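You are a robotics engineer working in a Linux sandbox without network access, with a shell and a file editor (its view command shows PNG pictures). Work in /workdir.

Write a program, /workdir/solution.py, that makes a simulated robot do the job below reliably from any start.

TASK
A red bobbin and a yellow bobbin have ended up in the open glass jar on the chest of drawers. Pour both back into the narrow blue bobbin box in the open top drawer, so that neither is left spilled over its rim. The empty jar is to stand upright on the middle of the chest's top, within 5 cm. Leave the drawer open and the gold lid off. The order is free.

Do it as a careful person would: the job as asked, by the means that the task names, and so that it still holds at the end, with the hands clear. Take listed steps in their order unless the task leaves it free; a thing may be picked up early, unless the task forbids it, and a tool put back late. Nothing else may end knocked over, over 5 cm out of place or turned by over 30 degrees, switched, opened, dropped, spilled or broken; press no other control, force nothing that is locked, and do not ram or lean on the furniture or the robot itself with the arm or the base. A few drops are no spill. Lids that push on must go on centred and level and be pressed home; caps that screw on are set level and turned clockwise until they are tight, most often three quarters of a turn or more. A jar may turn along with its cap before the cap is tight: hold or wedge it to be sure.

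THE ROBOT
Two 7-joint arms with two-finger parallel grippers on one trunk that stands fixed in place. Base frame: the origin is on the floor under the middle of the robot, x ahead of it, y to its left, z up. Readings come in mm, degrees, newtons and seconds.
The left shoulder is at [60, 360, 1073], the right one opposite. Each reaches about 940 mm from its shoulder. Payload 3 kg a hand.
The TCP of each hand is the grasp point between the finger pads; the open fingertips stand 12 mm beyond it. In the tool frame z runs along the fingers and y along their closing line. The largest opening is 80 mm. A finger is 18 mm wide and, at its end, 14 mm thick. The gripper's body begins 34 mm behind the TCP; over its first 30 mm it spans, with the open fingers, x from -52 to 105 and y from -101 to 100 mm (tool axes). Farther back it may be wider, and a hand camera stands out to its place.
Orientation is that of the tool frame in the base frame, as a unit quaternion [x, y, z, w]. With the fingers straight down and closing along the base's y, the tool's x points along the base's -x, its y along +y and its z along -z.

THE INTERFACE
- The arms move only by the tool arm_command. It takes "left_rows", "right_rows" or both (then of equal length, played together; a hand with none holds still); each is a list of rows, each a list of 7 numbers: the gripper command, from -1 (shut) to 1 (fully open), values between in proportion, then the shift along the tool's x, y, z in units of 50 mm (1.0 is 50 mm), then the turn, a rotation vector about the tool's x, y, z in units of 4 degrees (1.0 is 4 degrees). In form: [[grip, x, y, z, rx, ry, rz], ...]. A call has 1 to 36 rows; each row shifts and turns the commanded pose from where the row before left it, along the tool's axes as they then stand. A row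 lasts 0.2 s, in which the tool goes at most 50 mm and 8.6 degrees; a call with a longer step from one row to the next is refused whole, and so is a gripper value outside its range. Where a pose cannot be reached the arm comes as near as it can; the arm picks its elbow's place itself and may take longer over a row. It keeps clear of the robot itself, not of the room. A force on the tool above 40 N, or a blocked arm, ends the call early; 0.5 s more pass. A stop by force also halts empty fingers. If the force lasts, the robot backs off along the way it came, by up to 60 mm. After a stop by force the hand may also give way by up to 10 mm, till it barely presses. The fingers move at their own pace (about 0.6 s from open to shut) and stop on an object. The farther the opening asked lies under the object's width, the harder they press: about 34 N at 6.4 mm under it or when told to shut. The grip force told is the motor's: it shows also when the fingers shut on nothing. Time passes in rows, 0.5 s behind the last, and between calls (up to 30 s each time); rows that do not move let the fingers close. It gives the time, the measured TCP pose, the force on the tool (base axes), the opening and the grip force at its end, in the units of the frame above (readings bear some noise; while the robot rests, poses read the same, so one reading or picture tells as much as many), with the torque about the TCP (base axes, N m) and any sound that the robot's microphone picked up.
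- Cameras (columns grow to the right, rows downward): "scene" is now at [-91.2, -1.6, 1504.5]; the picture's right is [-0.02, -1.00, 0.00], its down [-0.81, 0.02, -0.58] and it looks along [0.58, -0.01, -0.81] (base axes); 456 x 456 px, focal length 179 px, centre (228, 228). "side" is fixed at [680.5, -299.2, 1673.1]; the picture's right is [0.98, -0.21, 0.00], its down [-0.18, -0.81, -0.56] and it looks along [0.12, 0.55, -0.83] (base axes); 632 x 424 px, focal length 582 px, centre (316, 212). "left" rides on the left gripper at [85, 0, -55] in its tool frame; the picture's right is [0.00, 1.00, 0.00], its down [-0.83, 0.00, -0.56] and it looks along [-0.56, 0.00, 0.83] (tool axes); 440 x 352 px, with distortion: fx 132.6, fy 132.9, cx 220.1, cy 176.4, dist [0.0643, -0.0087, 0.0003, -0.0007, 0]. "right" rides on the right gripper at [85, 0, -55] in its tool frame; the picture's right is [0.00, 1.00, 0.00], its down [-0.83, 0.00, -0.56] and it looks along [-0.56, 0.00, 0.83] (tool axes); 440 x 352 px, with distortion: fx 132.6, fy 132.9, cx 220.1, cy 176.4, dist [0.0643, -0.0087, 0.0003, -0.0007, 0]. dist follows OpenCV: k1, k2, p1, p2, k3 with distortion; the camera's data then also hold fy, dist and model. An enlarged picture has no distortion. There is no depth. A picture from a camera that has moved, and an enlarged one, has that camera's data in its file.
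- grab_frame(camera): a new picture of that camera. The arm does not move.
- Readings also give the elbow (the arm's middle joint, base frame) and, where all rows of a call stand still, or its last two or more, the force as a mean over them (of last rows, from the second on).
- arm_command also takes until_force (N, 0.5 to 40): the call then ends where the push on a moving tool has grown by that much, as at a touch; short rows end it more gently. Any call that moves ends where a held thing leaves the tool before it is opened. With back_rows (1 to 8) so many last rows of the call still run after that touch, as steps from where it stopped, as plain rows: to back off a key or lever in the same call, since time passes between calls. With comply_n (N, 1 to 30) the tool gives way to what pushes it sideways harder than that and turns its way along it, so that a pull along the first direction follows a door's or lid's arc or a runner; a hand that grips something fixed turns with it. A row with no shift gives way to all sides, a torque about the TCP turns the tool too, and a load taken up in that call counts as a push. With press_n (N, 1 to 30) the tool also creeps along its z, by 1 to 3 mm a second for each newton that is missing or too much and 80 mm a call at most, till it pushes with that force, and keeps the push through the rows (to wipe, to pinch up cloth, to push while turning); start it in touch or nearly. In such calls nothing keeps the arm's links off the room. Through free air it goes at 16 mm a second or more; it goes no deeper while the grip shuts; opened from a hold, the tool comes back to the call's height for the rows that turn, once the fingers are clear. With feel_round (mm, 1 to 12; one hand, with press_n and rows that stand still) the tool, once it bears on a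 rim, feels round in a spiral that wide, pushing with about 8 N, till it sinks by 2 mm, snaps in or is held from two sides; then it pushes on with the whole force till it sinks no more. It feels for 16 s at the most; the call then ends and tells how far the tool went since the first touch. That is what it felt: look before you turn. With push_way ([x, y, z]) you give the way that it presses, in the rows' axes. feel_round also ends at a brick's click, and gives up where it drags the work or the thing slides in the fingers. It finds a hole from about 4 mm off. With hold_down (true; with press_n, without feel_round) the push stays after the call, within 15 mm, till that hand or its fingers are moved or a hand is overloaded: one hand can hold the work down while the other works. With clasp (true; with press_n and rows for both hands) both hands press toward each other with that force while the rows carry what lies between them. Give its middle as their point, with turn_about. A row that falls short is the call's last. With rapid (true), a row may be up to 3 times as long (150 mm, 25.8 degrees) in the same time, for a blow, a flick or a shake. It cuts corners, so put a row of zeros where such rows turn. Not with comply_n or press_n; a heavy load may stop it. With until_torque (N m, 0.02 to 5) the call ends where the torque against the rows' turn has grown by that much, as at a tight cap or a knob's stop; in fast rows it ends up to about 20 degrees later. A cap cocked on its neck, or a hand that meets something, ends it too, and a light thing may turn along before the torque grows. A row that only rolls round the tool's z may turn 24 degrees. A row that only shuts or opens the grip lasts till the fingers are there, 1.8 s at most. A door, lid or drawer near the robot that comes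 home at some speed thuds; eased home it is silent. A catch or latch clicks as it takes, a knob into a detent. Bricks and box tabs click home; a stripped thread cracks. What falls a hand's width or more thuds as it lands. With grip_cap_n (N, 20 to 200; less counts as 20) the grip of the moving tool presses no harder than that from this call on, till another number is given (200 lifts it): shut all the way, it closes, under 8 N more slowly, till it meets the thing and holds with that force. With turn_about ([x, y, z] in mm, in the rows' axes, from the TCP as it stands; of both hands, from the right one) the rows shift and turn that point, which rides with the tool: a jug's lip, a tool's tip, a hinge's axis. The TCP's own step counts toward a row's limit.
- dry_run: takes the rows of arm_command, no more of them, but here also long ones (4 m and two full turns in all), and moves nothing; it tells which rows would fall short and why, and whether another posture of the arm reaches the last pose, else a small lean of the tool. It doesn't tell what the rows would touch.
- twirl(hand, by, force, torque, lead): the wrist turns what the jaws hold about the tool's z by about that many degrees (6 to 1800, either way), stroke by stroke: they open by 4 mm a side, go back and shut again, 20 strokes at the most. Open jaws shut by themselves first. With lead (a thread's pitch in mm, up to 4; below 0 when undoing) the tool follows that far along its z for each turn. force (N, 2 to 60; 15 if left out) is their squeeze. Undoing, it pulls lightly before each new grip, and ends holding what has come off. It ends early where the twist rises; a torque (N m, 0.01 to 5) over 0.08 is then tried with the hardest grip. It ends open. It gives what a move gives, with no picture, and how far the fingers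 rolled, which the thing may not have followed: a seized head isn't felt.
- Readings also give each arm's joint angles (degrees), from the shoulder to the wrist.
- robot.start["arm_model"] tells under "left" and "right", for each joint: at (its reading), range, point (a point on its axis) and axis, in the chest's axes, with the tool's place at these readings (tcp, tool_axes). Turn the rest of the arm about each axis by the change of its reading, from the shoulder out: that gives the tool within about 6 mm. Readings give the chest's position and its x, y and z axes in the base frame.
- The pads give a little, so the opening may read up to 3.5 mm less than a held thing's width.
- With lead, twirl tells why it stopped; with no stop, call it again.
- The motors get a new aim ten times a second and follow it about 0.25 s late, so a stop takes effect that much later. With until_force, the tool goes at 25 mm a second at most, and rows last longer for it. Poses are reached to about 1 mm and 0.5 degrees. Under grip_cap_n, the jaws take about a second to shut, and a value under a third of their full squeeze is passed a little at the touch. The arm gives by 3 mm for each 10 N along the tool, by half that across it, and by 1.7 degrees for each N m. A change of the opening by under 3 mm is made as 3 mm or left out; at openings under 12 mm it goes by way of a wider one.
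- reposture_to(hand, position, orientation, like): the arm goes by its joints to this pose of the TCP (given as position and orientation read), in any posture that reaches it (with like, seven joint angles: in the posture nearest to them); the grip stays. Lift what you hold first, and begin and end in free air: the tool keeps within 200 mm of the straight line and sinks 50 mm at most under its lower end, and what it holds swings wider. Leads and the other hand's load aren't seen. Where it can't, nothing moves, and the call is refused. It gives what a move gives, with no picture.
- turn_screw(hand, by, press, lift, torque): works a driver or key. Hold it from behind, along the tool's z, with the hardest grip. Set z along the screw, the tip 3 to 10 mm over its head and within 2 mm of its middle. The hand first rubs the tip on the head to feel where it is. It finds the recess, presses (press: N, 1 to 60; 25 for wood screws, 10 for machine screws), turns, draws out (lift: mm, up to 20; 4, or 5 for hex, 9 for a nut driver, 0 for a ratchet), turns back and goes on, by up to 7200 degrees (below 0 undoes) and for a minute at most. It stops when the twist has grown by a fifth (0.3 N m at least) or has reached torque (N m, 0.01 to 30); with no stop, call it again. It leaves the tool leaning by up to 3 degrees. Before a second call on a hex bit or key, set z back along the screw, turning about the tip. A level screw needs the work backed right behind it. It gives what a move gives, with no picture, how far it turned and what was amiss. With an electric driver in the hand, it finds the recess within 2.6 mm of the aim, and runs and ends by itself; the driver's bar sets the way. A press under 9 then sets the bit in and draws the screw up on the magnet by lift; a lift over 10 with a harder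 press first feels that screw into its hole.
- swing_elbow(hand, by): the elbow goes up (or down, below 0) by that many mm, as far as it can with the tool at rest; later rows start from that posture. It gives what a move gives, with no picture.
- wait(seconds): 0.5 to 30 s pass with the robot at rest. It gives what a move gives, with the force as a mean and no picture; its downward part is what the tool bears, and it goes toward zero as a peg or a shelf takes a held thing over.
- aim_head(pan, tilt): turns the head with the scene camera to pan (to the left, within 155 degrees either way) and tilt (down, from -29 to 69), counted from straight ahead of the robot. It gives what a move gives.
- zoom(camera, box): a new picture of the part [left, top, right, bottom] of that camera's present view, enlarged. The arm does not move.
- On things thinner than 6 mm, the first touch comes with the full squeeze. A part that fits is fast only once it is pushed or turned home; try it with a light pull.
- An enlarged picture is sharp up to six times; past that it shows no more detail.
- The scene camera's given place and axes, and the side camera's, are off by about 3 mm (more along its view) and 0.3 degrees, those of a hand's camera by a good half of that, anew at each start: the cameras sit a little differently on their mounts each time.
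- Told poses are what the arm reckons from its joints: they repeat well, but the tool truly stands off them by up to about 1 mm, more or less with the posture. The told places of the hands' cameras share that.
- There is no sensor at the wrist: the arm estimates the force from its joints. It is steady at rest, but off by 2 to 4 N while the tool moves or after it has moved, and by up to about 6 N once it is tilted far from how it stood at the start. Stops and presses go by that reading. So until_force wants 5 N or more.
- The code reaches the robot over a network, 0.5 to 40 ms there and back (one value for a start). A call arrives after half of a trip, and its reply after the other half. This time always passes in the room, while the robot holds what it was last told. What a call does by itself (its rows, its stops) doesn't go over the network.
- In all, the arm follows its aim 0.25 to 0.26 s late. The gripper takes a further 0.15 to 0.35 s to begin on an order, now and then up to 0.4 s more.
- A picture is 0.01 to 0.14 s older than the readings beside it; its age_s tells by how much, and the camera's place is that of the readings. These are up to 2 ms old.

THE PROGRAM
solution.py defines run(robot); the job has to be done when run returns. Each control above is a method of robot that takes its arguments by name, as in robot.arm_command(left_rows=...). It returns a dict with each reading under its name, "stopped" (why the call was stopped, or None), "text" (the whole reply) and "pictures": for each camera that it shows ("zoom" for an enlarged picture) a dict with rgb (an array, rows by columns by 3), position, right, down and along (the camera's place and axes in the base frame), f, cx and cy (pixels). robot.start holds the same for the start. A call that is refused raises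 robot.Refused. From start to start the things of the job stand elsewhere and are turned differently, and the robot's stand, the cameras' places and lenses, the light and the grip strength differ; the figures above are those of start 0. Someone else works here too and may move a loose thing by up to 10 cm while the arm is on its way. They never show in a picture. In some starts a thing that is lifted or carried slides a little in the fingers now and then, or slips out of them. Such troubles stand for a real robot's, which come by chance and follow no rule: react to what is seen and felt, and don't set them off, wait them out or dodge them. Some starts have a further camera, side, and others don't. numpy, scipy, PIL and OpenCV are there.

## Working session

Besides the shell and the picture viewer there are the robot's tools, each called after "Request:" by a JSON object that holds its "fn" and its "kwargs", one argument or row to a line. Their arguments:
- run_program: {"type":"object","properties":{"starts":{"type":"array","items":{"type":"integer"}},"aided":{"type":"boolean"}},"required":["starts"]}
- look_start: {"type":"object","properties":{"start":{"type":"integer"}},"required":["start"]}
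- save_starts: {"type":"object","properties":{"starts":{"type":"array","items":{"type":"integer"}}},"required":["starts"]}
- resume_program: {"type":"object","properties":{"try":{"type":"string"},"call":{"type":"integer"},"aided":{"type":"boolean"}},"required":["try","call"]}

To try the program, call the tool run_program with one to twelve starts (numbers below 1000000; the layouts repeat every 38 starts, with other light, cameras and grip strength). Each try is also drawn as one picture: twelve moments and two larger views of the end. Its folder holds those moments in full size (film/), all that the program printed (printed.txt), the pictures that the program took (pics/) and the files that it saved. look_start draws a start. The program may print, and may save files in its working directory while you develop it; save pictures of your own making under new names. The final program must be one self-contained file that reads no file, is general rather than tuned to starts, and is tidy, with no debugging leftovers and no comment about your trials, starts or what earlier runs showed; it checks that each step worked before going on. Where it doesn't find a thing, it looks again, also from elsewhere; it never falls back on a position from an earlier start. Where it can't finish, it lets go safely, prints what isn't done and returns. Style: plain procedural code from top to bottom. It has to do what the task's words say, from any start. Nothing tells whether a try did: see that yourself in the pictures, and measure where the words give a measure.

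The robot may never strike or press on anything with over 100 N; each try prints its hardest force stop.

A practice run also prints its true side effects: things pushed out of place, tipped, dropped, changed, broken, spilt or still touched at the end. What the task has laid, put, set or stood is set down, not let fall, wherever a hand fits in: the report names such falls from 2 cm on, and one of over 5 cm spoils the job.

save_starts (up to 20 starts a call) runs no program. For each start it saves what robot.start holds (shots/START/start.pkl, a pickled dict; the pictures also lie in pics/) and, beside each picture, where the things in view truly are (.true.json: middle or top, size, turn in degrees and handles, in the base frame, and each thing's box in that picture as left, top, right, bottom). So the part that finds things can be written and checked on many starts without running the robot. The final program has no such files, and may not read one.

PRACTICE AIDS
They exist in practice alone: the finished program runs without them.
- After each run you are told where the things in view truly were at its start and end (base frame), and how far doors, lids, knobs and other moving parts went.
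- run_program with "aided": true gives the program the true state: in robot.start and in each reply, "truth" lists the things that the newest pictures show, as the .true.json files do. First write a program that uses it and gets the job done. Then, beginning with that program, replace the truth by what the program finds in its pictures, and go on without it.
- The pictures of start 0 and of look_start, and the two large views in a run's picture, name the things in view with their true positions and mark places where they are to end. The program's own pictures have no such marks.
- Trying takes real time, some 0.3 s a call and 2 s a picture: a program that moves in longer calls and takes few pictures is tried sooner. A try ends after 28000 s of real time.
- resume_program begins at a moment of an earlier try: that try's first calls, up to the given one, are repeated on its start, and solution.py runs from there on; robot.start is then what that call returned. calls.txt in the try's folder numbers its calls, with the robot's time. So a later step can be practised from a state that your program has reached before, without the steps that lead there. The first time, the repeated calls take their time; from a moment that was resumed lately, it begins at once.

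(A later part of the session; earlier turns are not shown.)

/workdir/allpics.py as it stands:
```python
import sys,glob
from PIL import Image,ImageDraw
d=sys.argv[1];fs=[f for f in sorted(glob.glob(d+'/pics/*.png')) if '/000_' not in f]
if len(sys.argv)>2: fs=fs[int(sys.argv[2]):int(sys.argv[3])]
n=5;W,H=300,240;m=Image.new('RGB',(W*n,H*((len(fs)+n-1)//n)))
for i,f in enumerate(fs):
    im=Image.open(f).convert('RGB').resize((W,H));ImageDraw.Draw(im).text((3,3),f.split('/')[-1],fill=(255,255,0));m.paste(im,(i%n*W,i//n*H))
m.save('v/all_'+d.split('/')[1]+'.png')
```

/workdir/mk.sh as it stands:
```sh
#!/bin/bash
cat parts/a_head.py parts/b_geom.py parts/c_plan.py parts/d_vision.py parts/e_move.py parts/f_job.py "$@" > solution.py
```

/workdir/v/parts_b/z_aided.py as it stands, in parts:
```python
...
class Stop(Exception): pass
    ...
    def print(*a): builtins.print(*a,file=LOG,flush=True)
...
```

View /workdir/v/lastzoom_057_058.png

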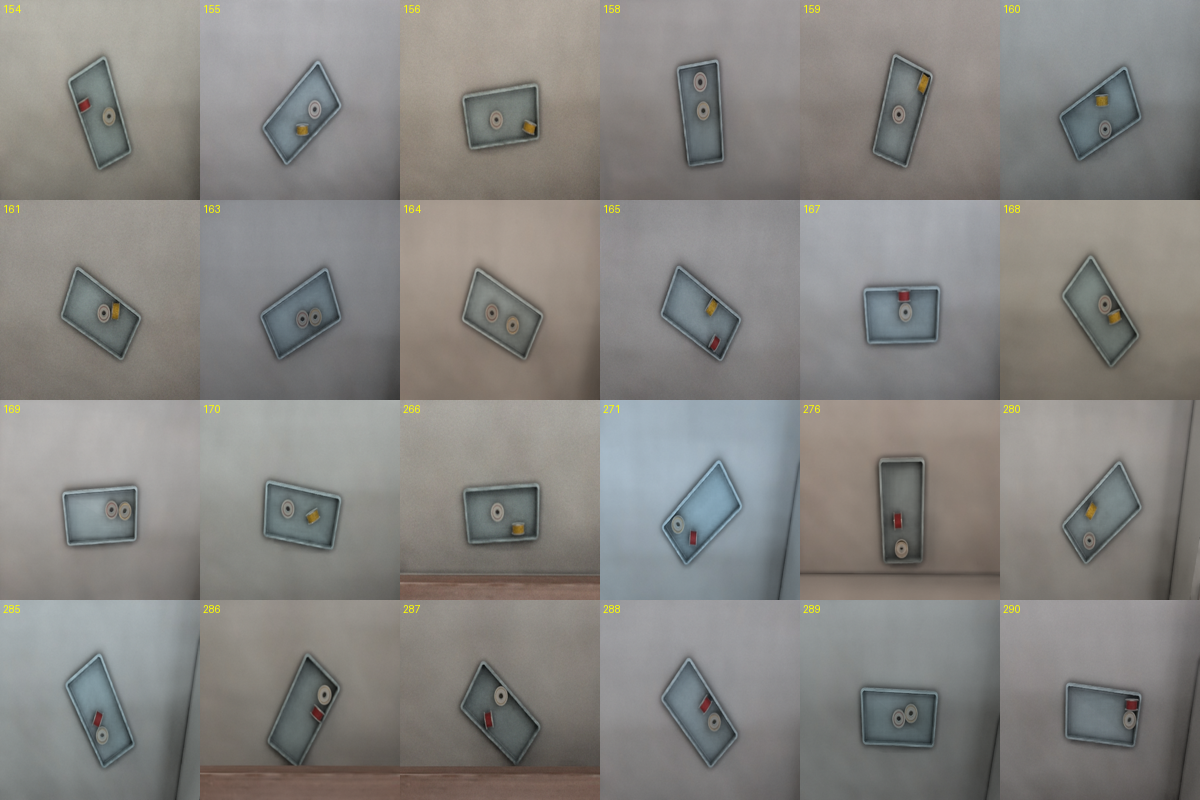

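```bash
cd /workdir && ls runs/058_start280/pics/*.png | xargs -n1 basename | tr '\n' ' '; echo; ls runs/058_start285/pics/*.png | xargs -n1 basename | tr '\n' ' '; python3 allpics.py runs/058_start280 10 50; python3 allpics.py runs/058_start285 10 50; head -c 600 runs/058_start280/calls.txt; grep -i -n stop runs/058_start280/calls.txt
```

```text
000_left.png 000_right.png 000_scene.png 000_side.png 003_left.png 006_left.png 007_zoom.png 009_left.png 011_left.png 013_left.png 018_left.png 026_left.png 029_left.png 039_left.png 047_left.png 049_left.png 053_left.png 056_left.png 059_left.png 060_zoom.png 062_left.png 063_zoom.png 065_left.png 066_zoom.png 067_zoom.png 069_left.png 070_zoom.png 071_zoom.png 097_left.png 099_left.png 100_zoom.png 103_left.png 104_zoom.png 106_left.png 107_zoom.png 108_zoom.png 110_left.png 111_zoom.png 112_zoom.png 137_left.png 139_left.png 140_zoom.png 142_left.png 143_zoom.png 145_left.png 146_zoom.png 147_zoom.png 168_left.png 175_left.png 178_left.png 179_zoom.png 180_zoom.png 182_left.png 184_left.png 186_left.png 190_left.png 198_left.png 200_left.png 209_left.png 216_left.png 218_left.png 221_left.png 224_left.png 226_left.png 227_zoom.png 
000_left.png 000_right.png 000_scene.png 000_side.png 004_left.png 007_left.png 008_zoom.png 010_left.png 012_left.png 015_left.png 019_left.png 028_left.png 031_left.png 041_left.png 050_left.png 052_left.png 056_left.png 060_left.png 062_left.png 063_zoom.png 065_left.png 066_zoom.png 069_left.png 070_zoom.png 071_zoom.png 092_left.png 099_left.png 102_left.png 103_zoom.png 104_zoom.png 106_left.png 108_left.png 110_left.png 114_left.png 119_left.png 121_left.png 123_left.png 127_left.png 135_left.png 138_left.png 146_left.png 154_left.png 156_left.png 159_left.png 162_left.png 165_left.png 166_zoom.png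 1 3.1 s arm_command
2 4.4 s reposture_to
3 4.4 s grab_frame
4 30.3 s reposture_to
5 30.4 s grab_frame
6 30.4 s zoom
7 31.5 s arm_command
8 31.5 s grab_frame
9 33.0 s arm_command
10 33.0 s grab_frame
11 35.2 s arm_command
12 35.2 s grab_frame
13 36.1 s arm_command
14 38.1 s arm_command
15 39.5 s arm_command
16 39.5 s grab_frame
17 44.0 s arm_command
18 45.3 s reposture_to
19 46.7 s reposture_to
20 47.9 s reposture_to
21 50.4 s arm_command
22 50.5 s grab_frame
23 57.5 s arm_command
24 57.5 s grab_frame
25 62.7 s arm_command
26 68.2 s arm_command
27 70.4 s arm_command
28 72.7 s arm_command
29 74.
```

View /workdir/v/all_058_start280.png

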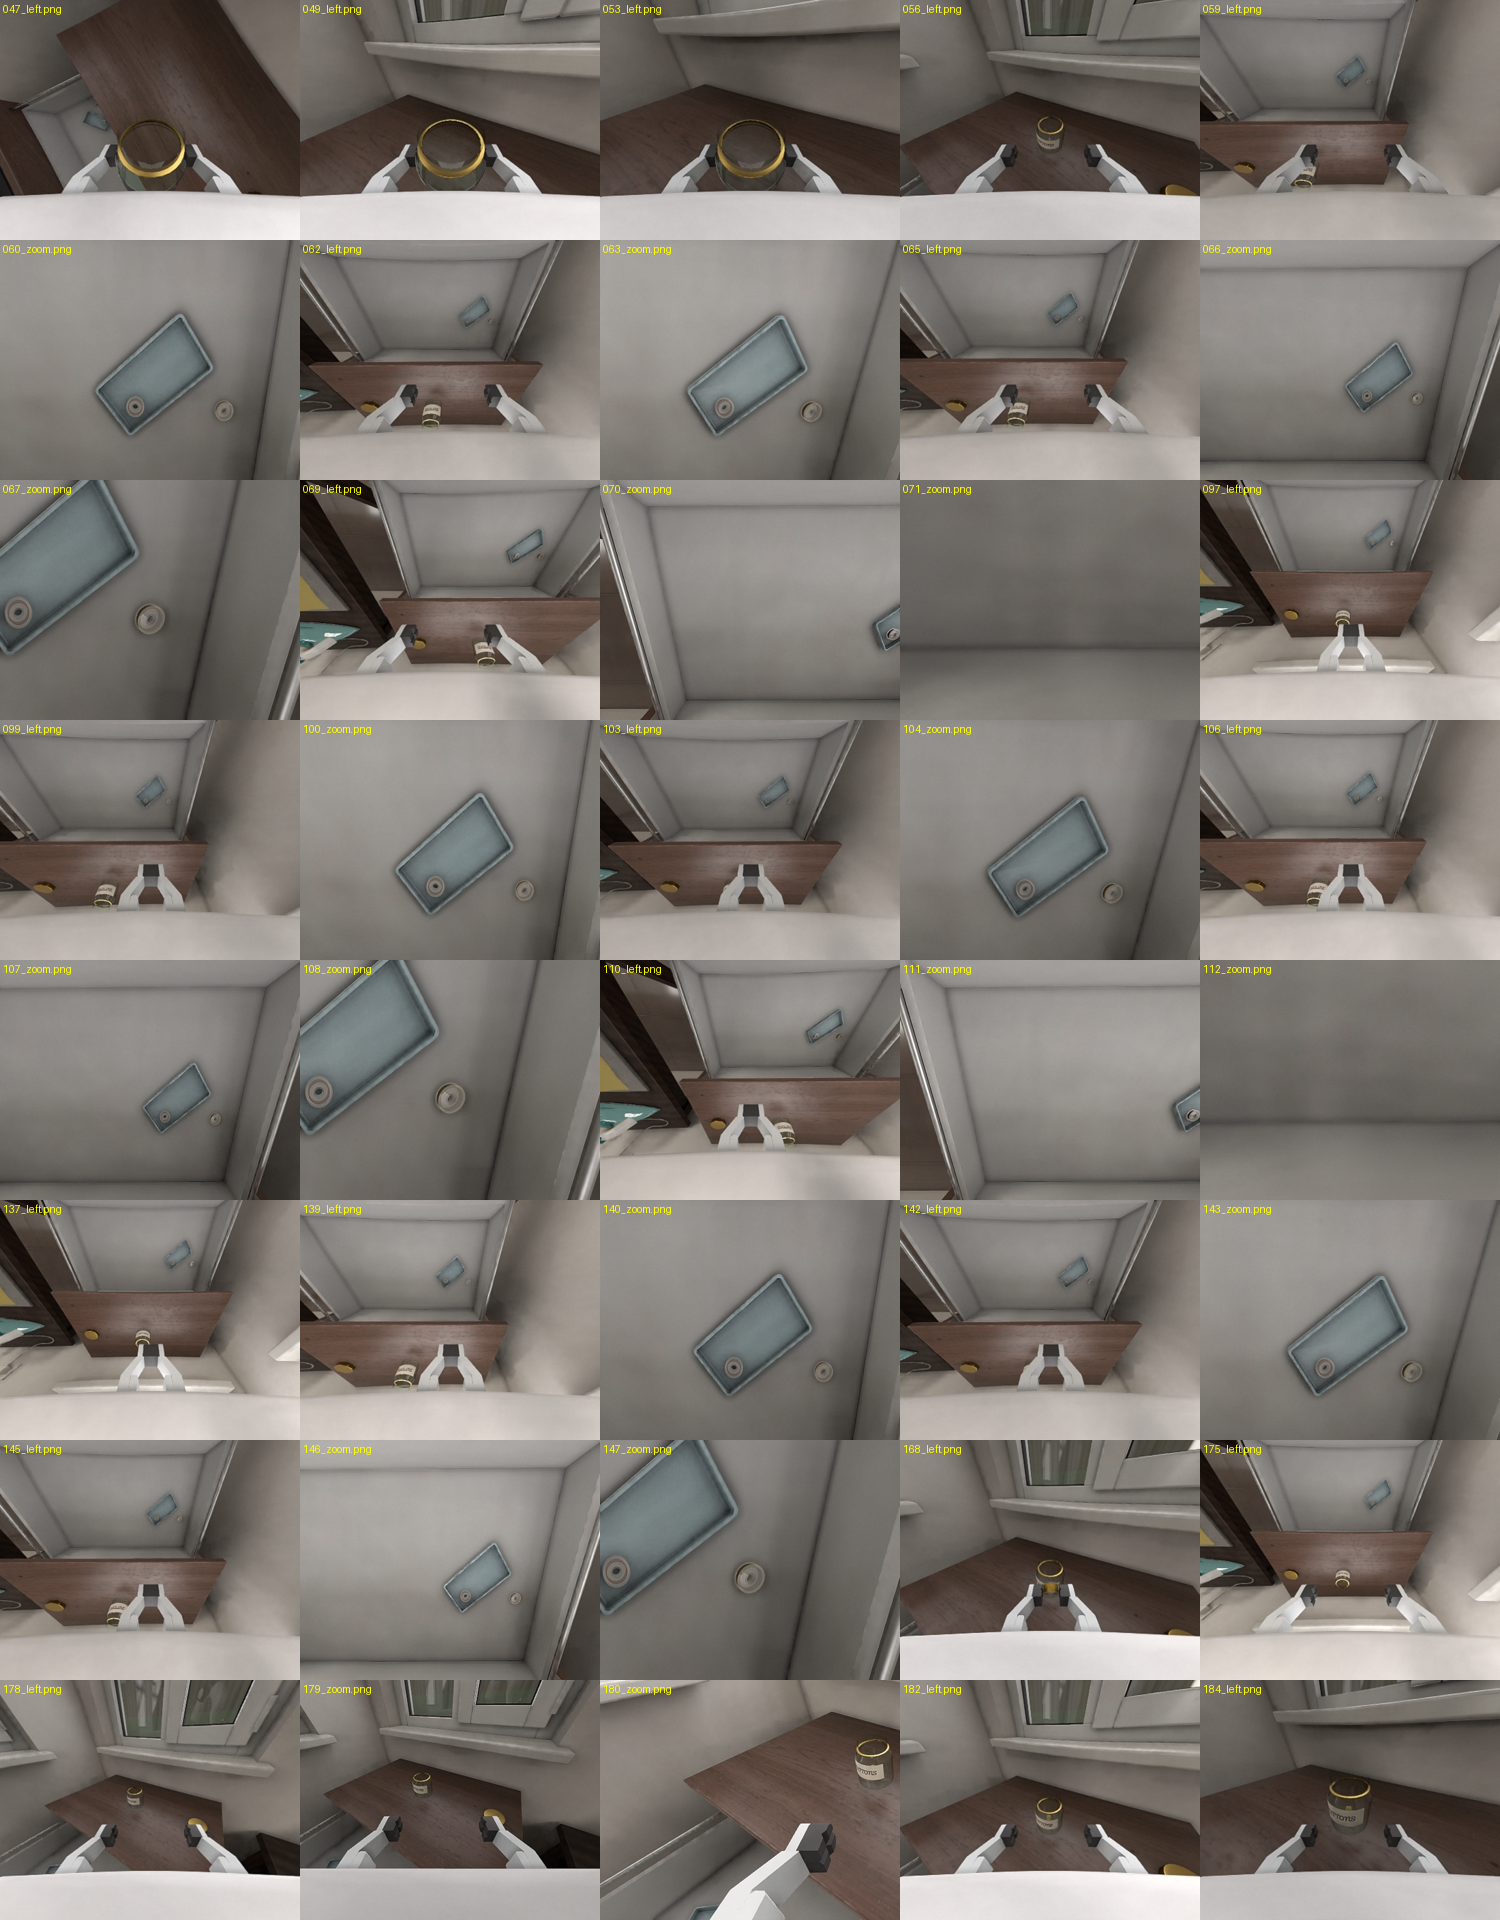

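View /workdir/v/all_058_start285.png

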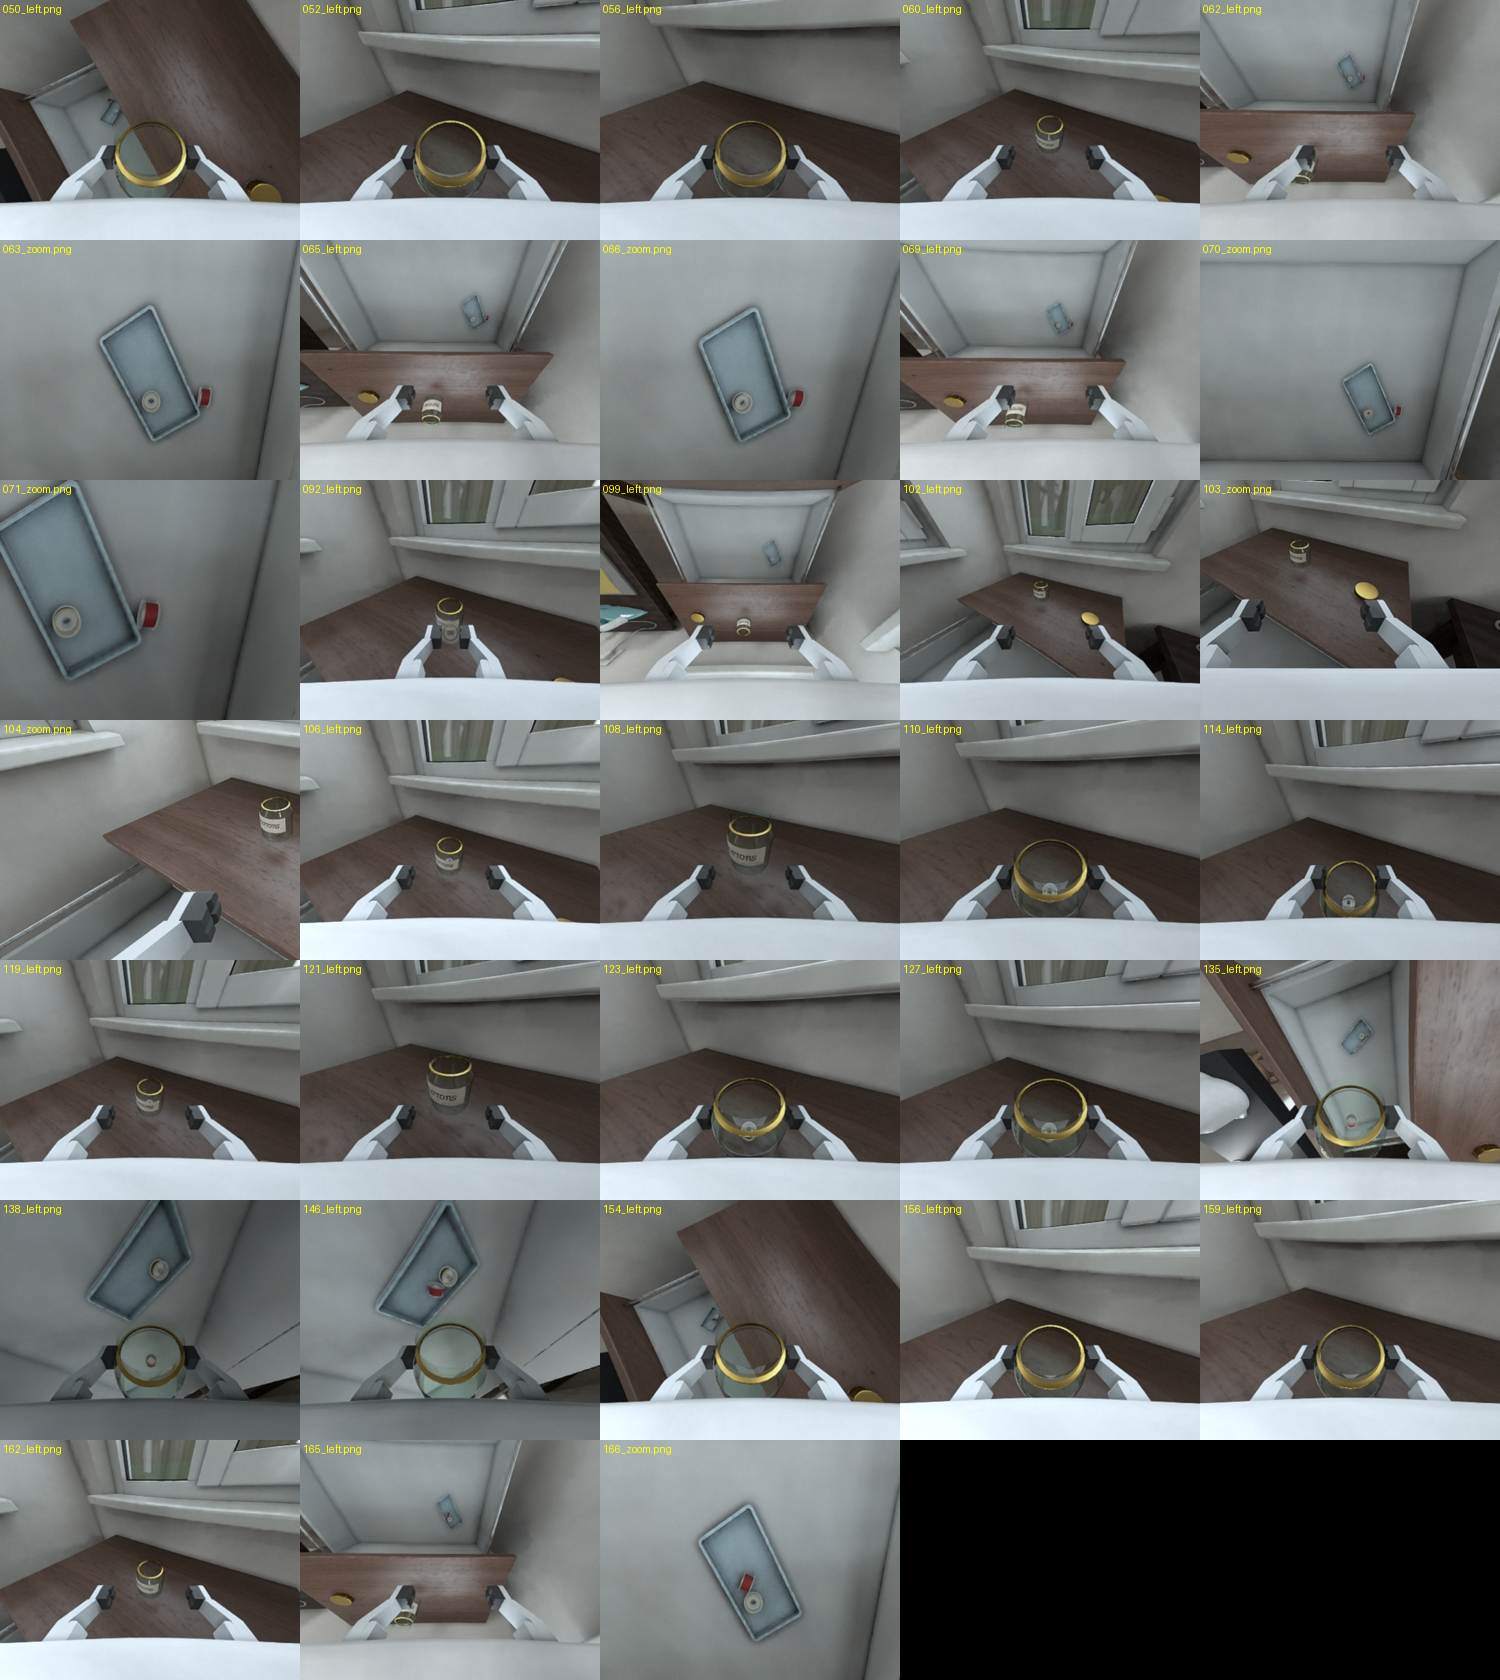

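```bash
cd /workdir && cat parts/y_dev.py && cat t_sp1.py | head -60; cat runs/058_start280/pics/067_zoom.json; ls runs | tail -80 | tr '\n' ' '; grep -l "plan_fetch" runs/*/log.txt | tr '\n' ' '
```

```text
import builtins,time as _t
np.set_printoptions(precision=1,suppress=True,linewidth=200)
_L=[]
def _log(*a):
    if not _L: _L.append(open("log.txt","w"))
    builtins.print(*a,file=_L[0],flush=True)
def _wrap(name,show):
    f=globals()[name]
    def g(*a,**k):
        t=_t.time();r=f(*a,**k);_log(name,show(r,a,k),'%.1fs'%(_t.time()-t));return r
    globals()[name]=g
for _n in ('find_chest','find_box','find_jar','find_slide','find_lying_jar'): _wrap(_n,lambda r,a,k:(r[0],round(float(r[1]),2)))
_wrap('tinted_spots',lambda r,a,k:[(p,round(s,2)) for p,s in r])
_wrap('plan_pour',lambda r,a,k:(r,np.ravel(pour_gaps(r[None],*a[:4])),np.ravel(landing(r[None],a[3]))))
_note=note
def note(now,r):
    _log('   ',r['time'],r['stopped'],np.array(r['left_position']),np.array(r['left_joint angles']),r['left_force'],r['left_opening'],[l for l in r['text'].split('\n') if l and not l.startswith(('left','right','time','chest','head'))])
    _note(now,r)
_wrap('plan_fetch',lambda r,a,k:(a[3],r[1],r[2][-1][0],r[2][-1][1][:,2]*100,r[2][-1][1][:,0]*100))
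import glob,pickle,numpy as np,cv2
import solution as S
from PIL import Image
np.set_printoptions(precision=0,suppress=True)
rows=[]
for d in ['025_start1','025_start5','025_start7','025_start24','025_start26','028_start83','025_start19','025_start14']:
    chest,box,_,_,out,arm=pickle.load(open('runs/'+d+'/spill.pkl','rb'))
    print(d,[(t['name'][:6],S.from_base(chest,t['centre']),t['tilt']) for t in out[0][1] if 'thread' in t['name']],out[0][0]['rgb'].shape)
    ims=[]
    for (z,_),y in zip(out,(-140,140)):
        v=S.tinted(z)
        grid=S.to_base(chest,S.flat_grid((150,140))+(-315,y,643))
        w=S.sample(v,'warm',grid); w=w-np.nanmedian(w)
        b=np.nan_to_num(S.sample(v,'bright',grid))
        dog=cv2.GaussianBlur(b,(0,0),1.2)-cv2.GaussianBlur(b,(0,0),4)
        ims+= [np.clip(128+np.nan_to_num(w)*1000,0,255),np.clip(128+dog*1500,0,255)]
    rows.append(np.hstack(ims))
im=np.vstack([np.hstack(rows[i:i+1]) for i in range(8)])
Image.fromarray(np.uint8(np.hstack([im[:len(im)//2],im[len(im)//2:]]))).resize((1900,890)).save('v/a.png')
{"position": [429.0, 387.3, 1075.5], "right": [0.0018, 1.0, -0.0003], "down": [0.828, -0.0013, 0.5606], "along": [0.5606, -0.0012, -0.828], "f": 778.8, "cx": -32.6, "cy": 554.0, "age_s": 0.111}030_start16 030_start17 030_start18 030_start2 030_start4 030_start6 030_start8 030_start9 031_start2 032_start13 033_start4 034_start9 035_start11 036_start133 037_start13 038_start13 039_start26 040_start5 041_start1 042_start7 043_start5 044_start26 045_start26 046_start86 047_start32 048_start6 049_start8 050_start12 051_start15 052_start17 053_start18 054_start16 055_start140 055_start152 055_start157 055_start162 055_start166 055_start171 055_start178 055_start190 055_start200 055_start204 055_start209 055_start247 056_start141 056_start142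 056_start143 056_start144 056_start145 056_start146 056_start147 056_start148 056_start149 056_start150 056_start151 056_start153 057_start154 057_start155 057_start156 057_start158 057_start159 057_start160 057_start161 057_start163 057_start164 057_start165 057_start167 057_start168 058_start169 058_start170 058_start266 058_start271 058_start276 058_start280 058_start285 058_start286 058_start287 058_start288 058_start289 058_start290 runs/031_start2/log.txt runs/032_start13/log.txt runs/033_start4/log.txt runs/034_start9/log.txt runs/035_start11/log.txt runs/036_start133/log.txt runs/037_start13/log.txt runs/038_start13/log.txt runs/039_start26/log.txt runs/040_start5/log.txt runs/041_start1/log.txt runs/042_start7/log.txt runs/043_start5/log.txt runs/044_start26/log.txt runs/045_start26/log.txt runs/047_start32/log.txt runs/048_start6/log.txt runs/049_start8/log.txt runs/050_start12/log.txt runs/051_start15/log.txt runs/052_start17/log.txt runs/053_start18/log.txt runs/055_start247/log.txt 
```

```bash
cd /workdir && ./mk.sh parts/y_dev.py
```

```text
(no output)
```

Request:
{"fn": "resume_program", "kwargs": {
  "try": "058_start280",
  "call": 146
}}

```text
start 280: the program ran to its end; ended at 399 s after 51 calls; force stops 0; side effects: none; picture: runs/059_start280/film.png
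truly, at the start (base frame, mm): button jar middle [700.0, 120.0, 896.0], turned -90.0 degrees; bobbin box top [470.0, 436.0, 638.0], turned -53.0 degrees; cloth chest top top [798.0, 270.0, 850.0], turned -90.0 degrees; thread bobbin middle [700.0, 133.0, 860.0], turned -90.0 degrees; bobbin box middle [470.0, 436.0, 643.0], turned -53.0 degrees; thread bobbin middle [700.0, 107.0, 860.0], turned -90.0 degrees; jar lid middle [800.0, 0.0, 857.0], turned -90.0 degrees
truly, at the end (base frame, mm): button jar middle [793.0, 263.0, 896.0], turned -94.0 degrees; bobbin box top [470.0, 436.0, 638.0], turned -53.0 degrees; cloth chest top top [798.0, 270.0, 850.0], turned -90.0 degrees; thread bobbin middle [501.0, 415.0, 645.0], turned 173.0 degrees; bobbin box middle [470.0, 436.0, 643.0], turned -53.0 degrees; thread bobbin middle [448.0, 461.0, 645.0], turned -170.0 degrees; top cloth chest drawer middle [422.0, 270.0, 684.0], slid to 310.0 (shut 0.0, open 313.0)
truly, parts that move: top cloth chest drawer slides from 0 (shut) to 313 (open) mm: 310 at the start, 310 to 310 on the way, 310 at the end; middle cloth chest drawer slides from 0 (shut) to 313 (open) mm: 0 at the start, 0 to 0 on the way, 0 at the end
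```

```bash
cd /workdir && cut -c1-240 runs/059_start280/log.txt; sed -n 25,46p runs/058_start280/calls.txt; ls runs/058_start280/film; cat runs/058_start280/pics/*.txt 2>/dev/null | head
```

```text
    301.5 None [ 700.6  209.4 1042.8] [ 11.9  11.9   8.1 118.2 -88.7  42.9 -62.7] [-0.8, -0.9, -1.4] 80.1 []
    304.4 None [ 559.7  300.1 1149.8] [  4.7 -10.4   1.9 118.6   0.4  71.6   6.8] [-0.4, -0.4, 0.7] 80.1 []
find_chest (array([800.2, 267.1,   0.6]), 0.43) 0.1s
find_box (array([472.4, 437.5, -52.4]), 0.64) 0.2s
plan_pour (array([ 87.5,   1.3,   5.7,  22.4, -15.6,  42. , -17. , 656.8,   0.7,  34.9,  13.4,   0.7]), array([ 9.6, 23.4,  5.4]), array([15.2, 66.1, 68.2, 19.6])) 16.4s
    324.1 None [ 590.1   70.  1040.1] [ 52.6  14.6  -6.7 124.7 -97.   76.5 -40.4] [0.6, -0.4, -0.3] 80.1 []
find_jar (array([751.9, -31.5]), 0.03) 0.1s
find_jar (array([794.1, 260.7]), 0.31) 0.1s
    326.2 None [694.3 203.2 983.2] [  40.4   23.   -15.1  121.5 -113.3   63.2  -30.1] [-2.4, -1.8, 0.5] 80.1 []
find_jar (array([796.4, 265.2]), 0.15) 0.1s
    327.7 None [736.  230.8 903.4] [  36.3   36.9  -15.5  112.3 -116.8   61.5  -23. ] [-1.7, -1.7, 0.8] 80.1 []
find_jar (array([793.7, 263. ]), 0.28) 0.1s
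    329.7 None [789.4 259.9 903. ] [  31.5   42.3  -16.7  102.7 -118.8   56.   -24.5] [-1.2, -2.1, 0.6] 80.1 []
find_jar (array([797.1, 265.2]), 0.47) 0.1s
    330.6 None [793.4 262.6 904.1] [  31.2   42.5  -16.9  102.3 -119.7   55.4  -24.2] [-1.6, -1.6, -0.1] 80.1 []
    332.4 None [793.2 262.9 904.2] [  31.2   42.5  -16.9  102.3 -119.7   55.4  -24.1] [-1.2, -2.7, -0.1] 71.5 []
find_slide (array([-4.7,  1.1,  3.2,  0. ]), 0.66) 0.1s
    338.4 None [687.6 256.6 967.1] [ 13.6  22.4  -2.  103.5 -11.9  56.9 -74.2] [-1.2, -0.9, -1.0] 71.5 []
    339.7 None [687.8 256.7 967. ] [ 31.9  23.9 -22.4 103.7  -2.3  56.1 -80.3] [-0.7, -1.8, -1.8] 71.5 []
    341.1 None [687.5 256.2 967.2] [ 52.1  30.3 -45.8 103.3  12.3  57.3 -89.7] [-0.7, -0.1, -2.6] 71.5 []
    342.4 None [688.1 256.7 967.5] [  66.6   43.9  -66.2  101.9   32.6   62.8 -102. ] [-0.5, -0.7, -3.0] 71.5 []
    343.6 None [687.4 256.6 967.3] [  72.6   60.3  -80.2  100.3   51.2   72.7 -111.7] [-0.3, -0.9, -1.5] 71.5 []
    346.1 None [457.1 366.9 965. ] [ 108.8   58.2 -104.1  150.2   52.5   61.9 -128.7] [0.0, -1.4, -0.4] 71.5 []
find_slide (array([-9. ,  1.1,  3.8,  0. ]), 0.7) 0.1s
find_box (array([471.8, 433.9, -53.2]), 0.62) 0.1s
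plan_pour (array([ 89. ,  -0.8,  10.2,  22. , -16.6,  42. , -17. , 657.5,   1.3,  34.2,  13.1,   0.7]), array([ 9.4, 22.7,  6.8]), array([14.9, 71.3, 71.8, 20. ])) 2.6s
    351.6 None [462.5 377.5 717.6] [  66.4   55.6  -56.   141.    95.2   49.8 -158.3] [-1.7, -1.0, -0.4] 71.5 []
find_slide (array([-9.4,  1.3,  3.9,  0. ]), 0.68) 0.1s
find_box (array([471.2, 433.2, -52.8]), 0.43) 0.1s
plan_pour (array([ 88.7,   1.3,   9.8,  23.9, -16. ,  42. , -17. , 657.8,   1.1,  34. ,  13.4,   0.7]), array([ 9.6, 23.2,  6.9]), array([15. , 69. , 70.6, 18.1])) 2.7s
    355.6 None [471.6 382.5 700.4] [  57.    56.6  -53.5  136.5   93.8   58.  -162.3] [-1.8, -1.7, -0.2] 71.5 []
    361.2 None [482.4 393.3 705. ] [  30.8   58.6  -47.9  122.7   81.7   88.4 -169.7] [-2.0, -1.0, -0.7] 71.5 []
    363.3 None [483.1 392.7 706.2] [  31.1   58.6  -48.1  122.5   81.5   88.8 -169.7] [-3.3, -3.0, -0.5] 71.5 []
    365.7 None [483.1 401.3 737.4] [  24.4   58.2  -47.8  118.3   76.   100.  -170.7] [-0.5, -3.2, -2.0] 71.5 []
    367.8 None [484.  402.1 739.3] [  24.7   57.9  -48.2  118.6   76.1   99.8 -170.9] [-3.1, -2.8, 0.6] 71.5 []
    370.9 None [464.1 376.7 717.2] [  66.3   56.4  -56.5  140.    92.    51.4 -156. ] [-1.2, -0.4, -0.8] 71.5 []
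find_slide (array([-9.2,  1.1,  3.8,  0. ]), 0.68) 0.1s
tinted_spots [(array([484.3, 390.5, 705.7]), 0.15)] 0.0s
    376.6 None [688.5 261.8 967.2] [  72.2   58.8  -79.2  101.    49.8   70.9 -109.6] [-0.5, -1.3, -1.4] 71.5 []
    377.9 None [688.2 262.4 967.4] [ 64.4  40.3 -62.7 103.2  28.1  60.  -98.1] [-0.6, 0.8, -2.9] 71.5 []
    379.1 None [688.5 262.1 967.3] [ 49.7  28.9 -43.4 104.1  10.4  56.  -87.1] [-1.8, 0.4, -2.1] 71.5 []
    380.5 None [688.5 262.  967.4] [ 31.   23.5 -21.8 104.3  -2.7  55.3 -78.8] [-1.1, 0.2, -2.6] 71.5 []
    381.8 None [688.6 262.4 966.8] [ 13.7  22.1  -2.7 104.1 -11.8  55.9 -73. ] [-1.1, -0.1, -1.6] 71.5 []
    384.1 None [665.  259.7 994.6] [ 24.2  14.3  -6.7 116.3 -51.5  52.6 -68.3] [-0.2, 0.8, -1.6] 71.5 []
find_slide (array([-8.6,  1.1,  3.8,  1. ]), 0.71) 0.1s
    386.6 None [792.8 263.9 951.9] [  31.1   36.3  -17.5  104.3 -118.3   52.4  -29. ] [-1.6, -1.6, -2.1] 71.5 []
find_slide (array([-9.9,  1.3,  6. ,  4.5]), 0.68) 0.1s
    387.6 None [791.2 264.  928.7] [  30.    37.9  -16.6  103.5 -116.8   50.1  -29.2] [-1.3, -1.1, 0.8] 71.5 []
find_slide (array([-8.8,  1.1,  4.7,  3.5]), 0.69) 0.1s
    392.2 None [791.6 263.4 908.4] [  29.9   40.4  -16.4  102.5 -117.3   50.8  -27.6] [-1.4, -1.8, 0.7] 80.1 []
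    394.9 None [700.9 211.8 987.6] [  37.9   21.2  -14.6  120.8 -111.8   57.8  -33.4] [-0.8, -1.9, 0.1] 80.1 []
find_jar (array([793.5, 263.4]), 0.24) 0.1s
    398.4 None [ 502.6  438.2 1019.7] [-11.9 -13.2   1.9 141.4   0.4  51.7 -10.4] [-1.2, -1.4, 0.0] 80.1 []
find_box (array([471.6, 437.5, -52.8]), 0.61) 0.0s
tinted_spots [(array([449.3, 462. , 651. ]), 0.84), (array([501.7, 417.6, 651. ]), 0.8)] 0.0s
25 62.7 s arm_command
26 68.2 s arm_command
27 70.4 s arm_command
28 72.7 s arm_command
29 74.8 s arm_command
30 78.0 s arm_command
31 78.0 s grab_frame
32 83.5 s arm_command
33 84.8 s reposture_to
34 86.1 s reposture_to
35 87.5 s reposture_to
36 89.8 s arm_command
37 89.8 s grab_frame
38 92.5 s arm_command
39 92.5 s grab_frame
40 93.6 s arm_command
41 96.8 s arm_command
42 96.8 s grab_frame
43 98.1 s arm_command
44 100.8 s arm_command
45 100.9 s grab_frame
46 104.4 s reposture_to
00_0s.png
01_44s.png
02_63s.png
03_75s.png
04_97s.png
05_131s.png
06_162s.png
07_199s.png
08_249s.png
09_281s.png
10_345s.png
11_402s.png
```

View /workdir/runs/058_start280/film.png

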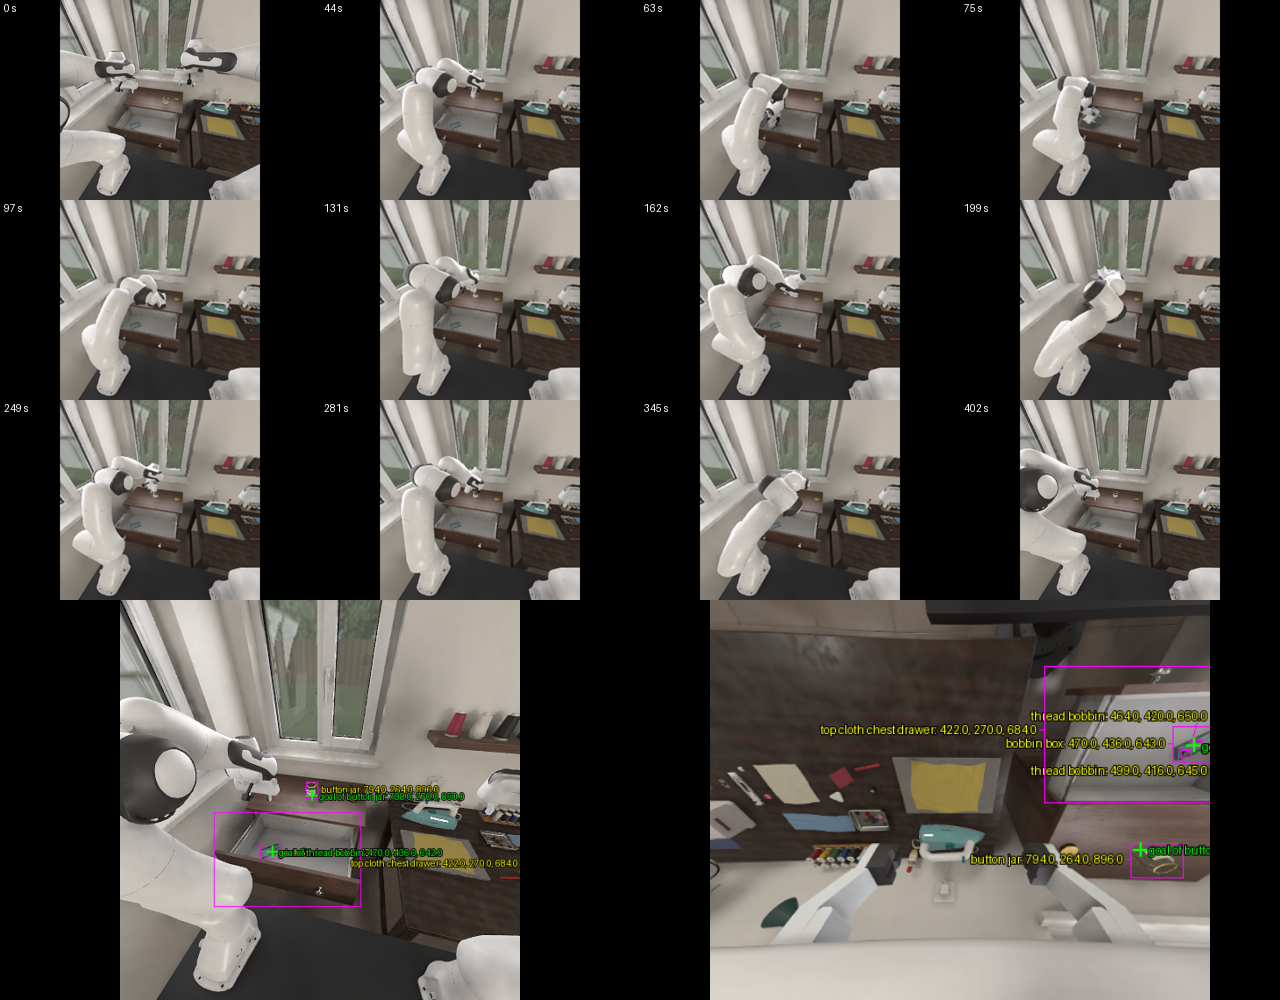

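```bash
cd /workdir && cat > parts/x10.py <<'E'


def run(robot):
    import pickle
    s = robot.start
    print(s.get("text"))
    print({k: v for k, v in s.items() if k not in ("pictures", "arm_model", "text")})
    pickle.dump({k: v for k, v in s.items() if k != "pictures"}, open("state.pkl", "wb"))
    robot.grab_frame(camera="scene"); robot.grab_frame(camera="left"); robot.grab_frame(camera="side")
E
./mk.sh parts/x10.py
```

```text
(no output)
```

Request:
{"fn": "resume_program", "kwargs": {
  "try": "058_start280",
  "call": 178
}}

```text
start 280: the program ran to its end; ended at 375 s after 3 calls; force stops 0; side effects: button jar tipped; button jar is still touched; picture: runs/060_start280/film.png
truly, at the start (base frame, mm): button jar middle [700.0, 120.0, 896.0], turned -90.0 degrees; bobbin box top [470.0, 436.0, 638.0], turned -53.0 degrees; cloth chest top top [798.0, 270.0, 850.0], turned -90.0 degrees; thread bobbin middle [700.0, 133.0, 860.0], turned -90.0 degrees; bobbin box middle [470.0, 436.0, 643.0], turned -53.0 degrees; thread bobbin middle [700.0, 107.0, 860.0], turned -90.0 degrees; jar lid middle [800.0, 0.0, 857.0], turned -90.0 degrees
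truly, at the end (base frame, mm): button jar middle [454.0, 379.0, 717.0], turned 0.0 degrees; bobbin box top [470.0, 436.0, 638.0], turned -53.0 degrees; cloth chest top top [798.0, 270.0, 850.0], turned -90.0 degrees; thread bobbin middle [498.0, 416.0, 645.0], turned 174.0 degrees; bobbin box middle [470.0, 436.0, 643.0], turned -53.0 degrees; thread bobbin middle [448.0, 473.0, 650.0], turned -112.0 degrees; top cloth chest drawer middle [422.0, 270.0, 684.0], slid to 310.0 (shut 0.0, open 313.0); middle cloth chest drawer middle [732.0, 270.0, 444.0], slid to 0.0 (shut 0.0, open 313.0)
truly, parts that move: top cloth chest drawer slides from 0 (shut) to 313 (open) mm: 310 at the start, 310 to 310 on the way, 310 at the end; middle cloth chest drawer slides from 0 (shut) to 313 (open) mm: 0 at the start, 0 to 0 on the way, 0 at the end
time: 374.6
left_position: [454.5, 386.8, 720.5]
left_orientation: [0.711, 0.697, -0.094, 0.015]
left_force: [-1.8, -2.7, -0.9]
left_torque: [0.44, -0.07, -0.05]
left_opening: 71.5
left_finger_force: 25.3
left_joint angles: [60.9, 52.1, -54.7, 139.7, 83.1, 50.9, -153.8]
left_elbow: [254.1, 148.9, 1228.9]
right_position: [380.0, -420.0, 1200.1]
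right_orientation: [0.001, 1.0, 0.0, 0.0]
right_force: [2.8, -1.8, -2.1]
right_torque: [0.18, 0.35, 0.1]
right_opening: 80.1
right_finger_force: 0.1
right_joint angles: [11.6, -44.6, -15.5, 137.7, -10.8, 85.8, 1.3]
right_elbow: [-97.2, -415.1, 1353.8]
left joints allow a turn about the tool's z of: [150.0, -270.0]
chest position: [0.0, 0.3, 1072.9]
chest axes: [[1.0, 0.0, -0.0001], [0.0, 1.0, -0.0002], [0.0001, 0.0002, 1.0]]
head pan, tilt: [12.6, 38.1]
{'stopped': None, 'time': 374.6, 'left_position': [454.5, 386.8, 720.5], 'left_orientation': [0.711, 0.697, -0.094, 0.015], 'left_force': [-1.8, -2.7, -0.9], 'left_torque': [0.44, -0.07, -0.05], 'left_opening': 71.5, 'left_finger_force': 25.3, 'left_joint angles': [60.9, 52.1, -54.7, 139.7, 83.1, 50.9, -153.8], 'left_elbow': [254.1, 148.9, 1228.9], 'right_position': [380.0, -420.0, 1200.1], 'right_orientation': [0.001, 1.0, 0.0, 0.0], 'right_force': [2.8, -1.8, -2.1], 'right_torque': [0.18, 0.35, 0.1], 'right_opening': 80.1, 'right_finger_force': 0.1, 'right_joint angles': [11.6, -44.6, -15.5, 137.7, -10.8, 85.8, 1.3], 'right_elbow': [-97.2, -415.1, 1353.8], "left joints allow a turn about the tool's z of": [150.0, -270.0], 'chest position': [0.0, 0.3, 1072.9], 'chest axes': [[1.0, 0.0, -0.0001], [0.0, 1.0, -0.0002], [0.0001, 0.0002, 1.0]], 'head pan, tilt': [12.6, 38.1]}
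```

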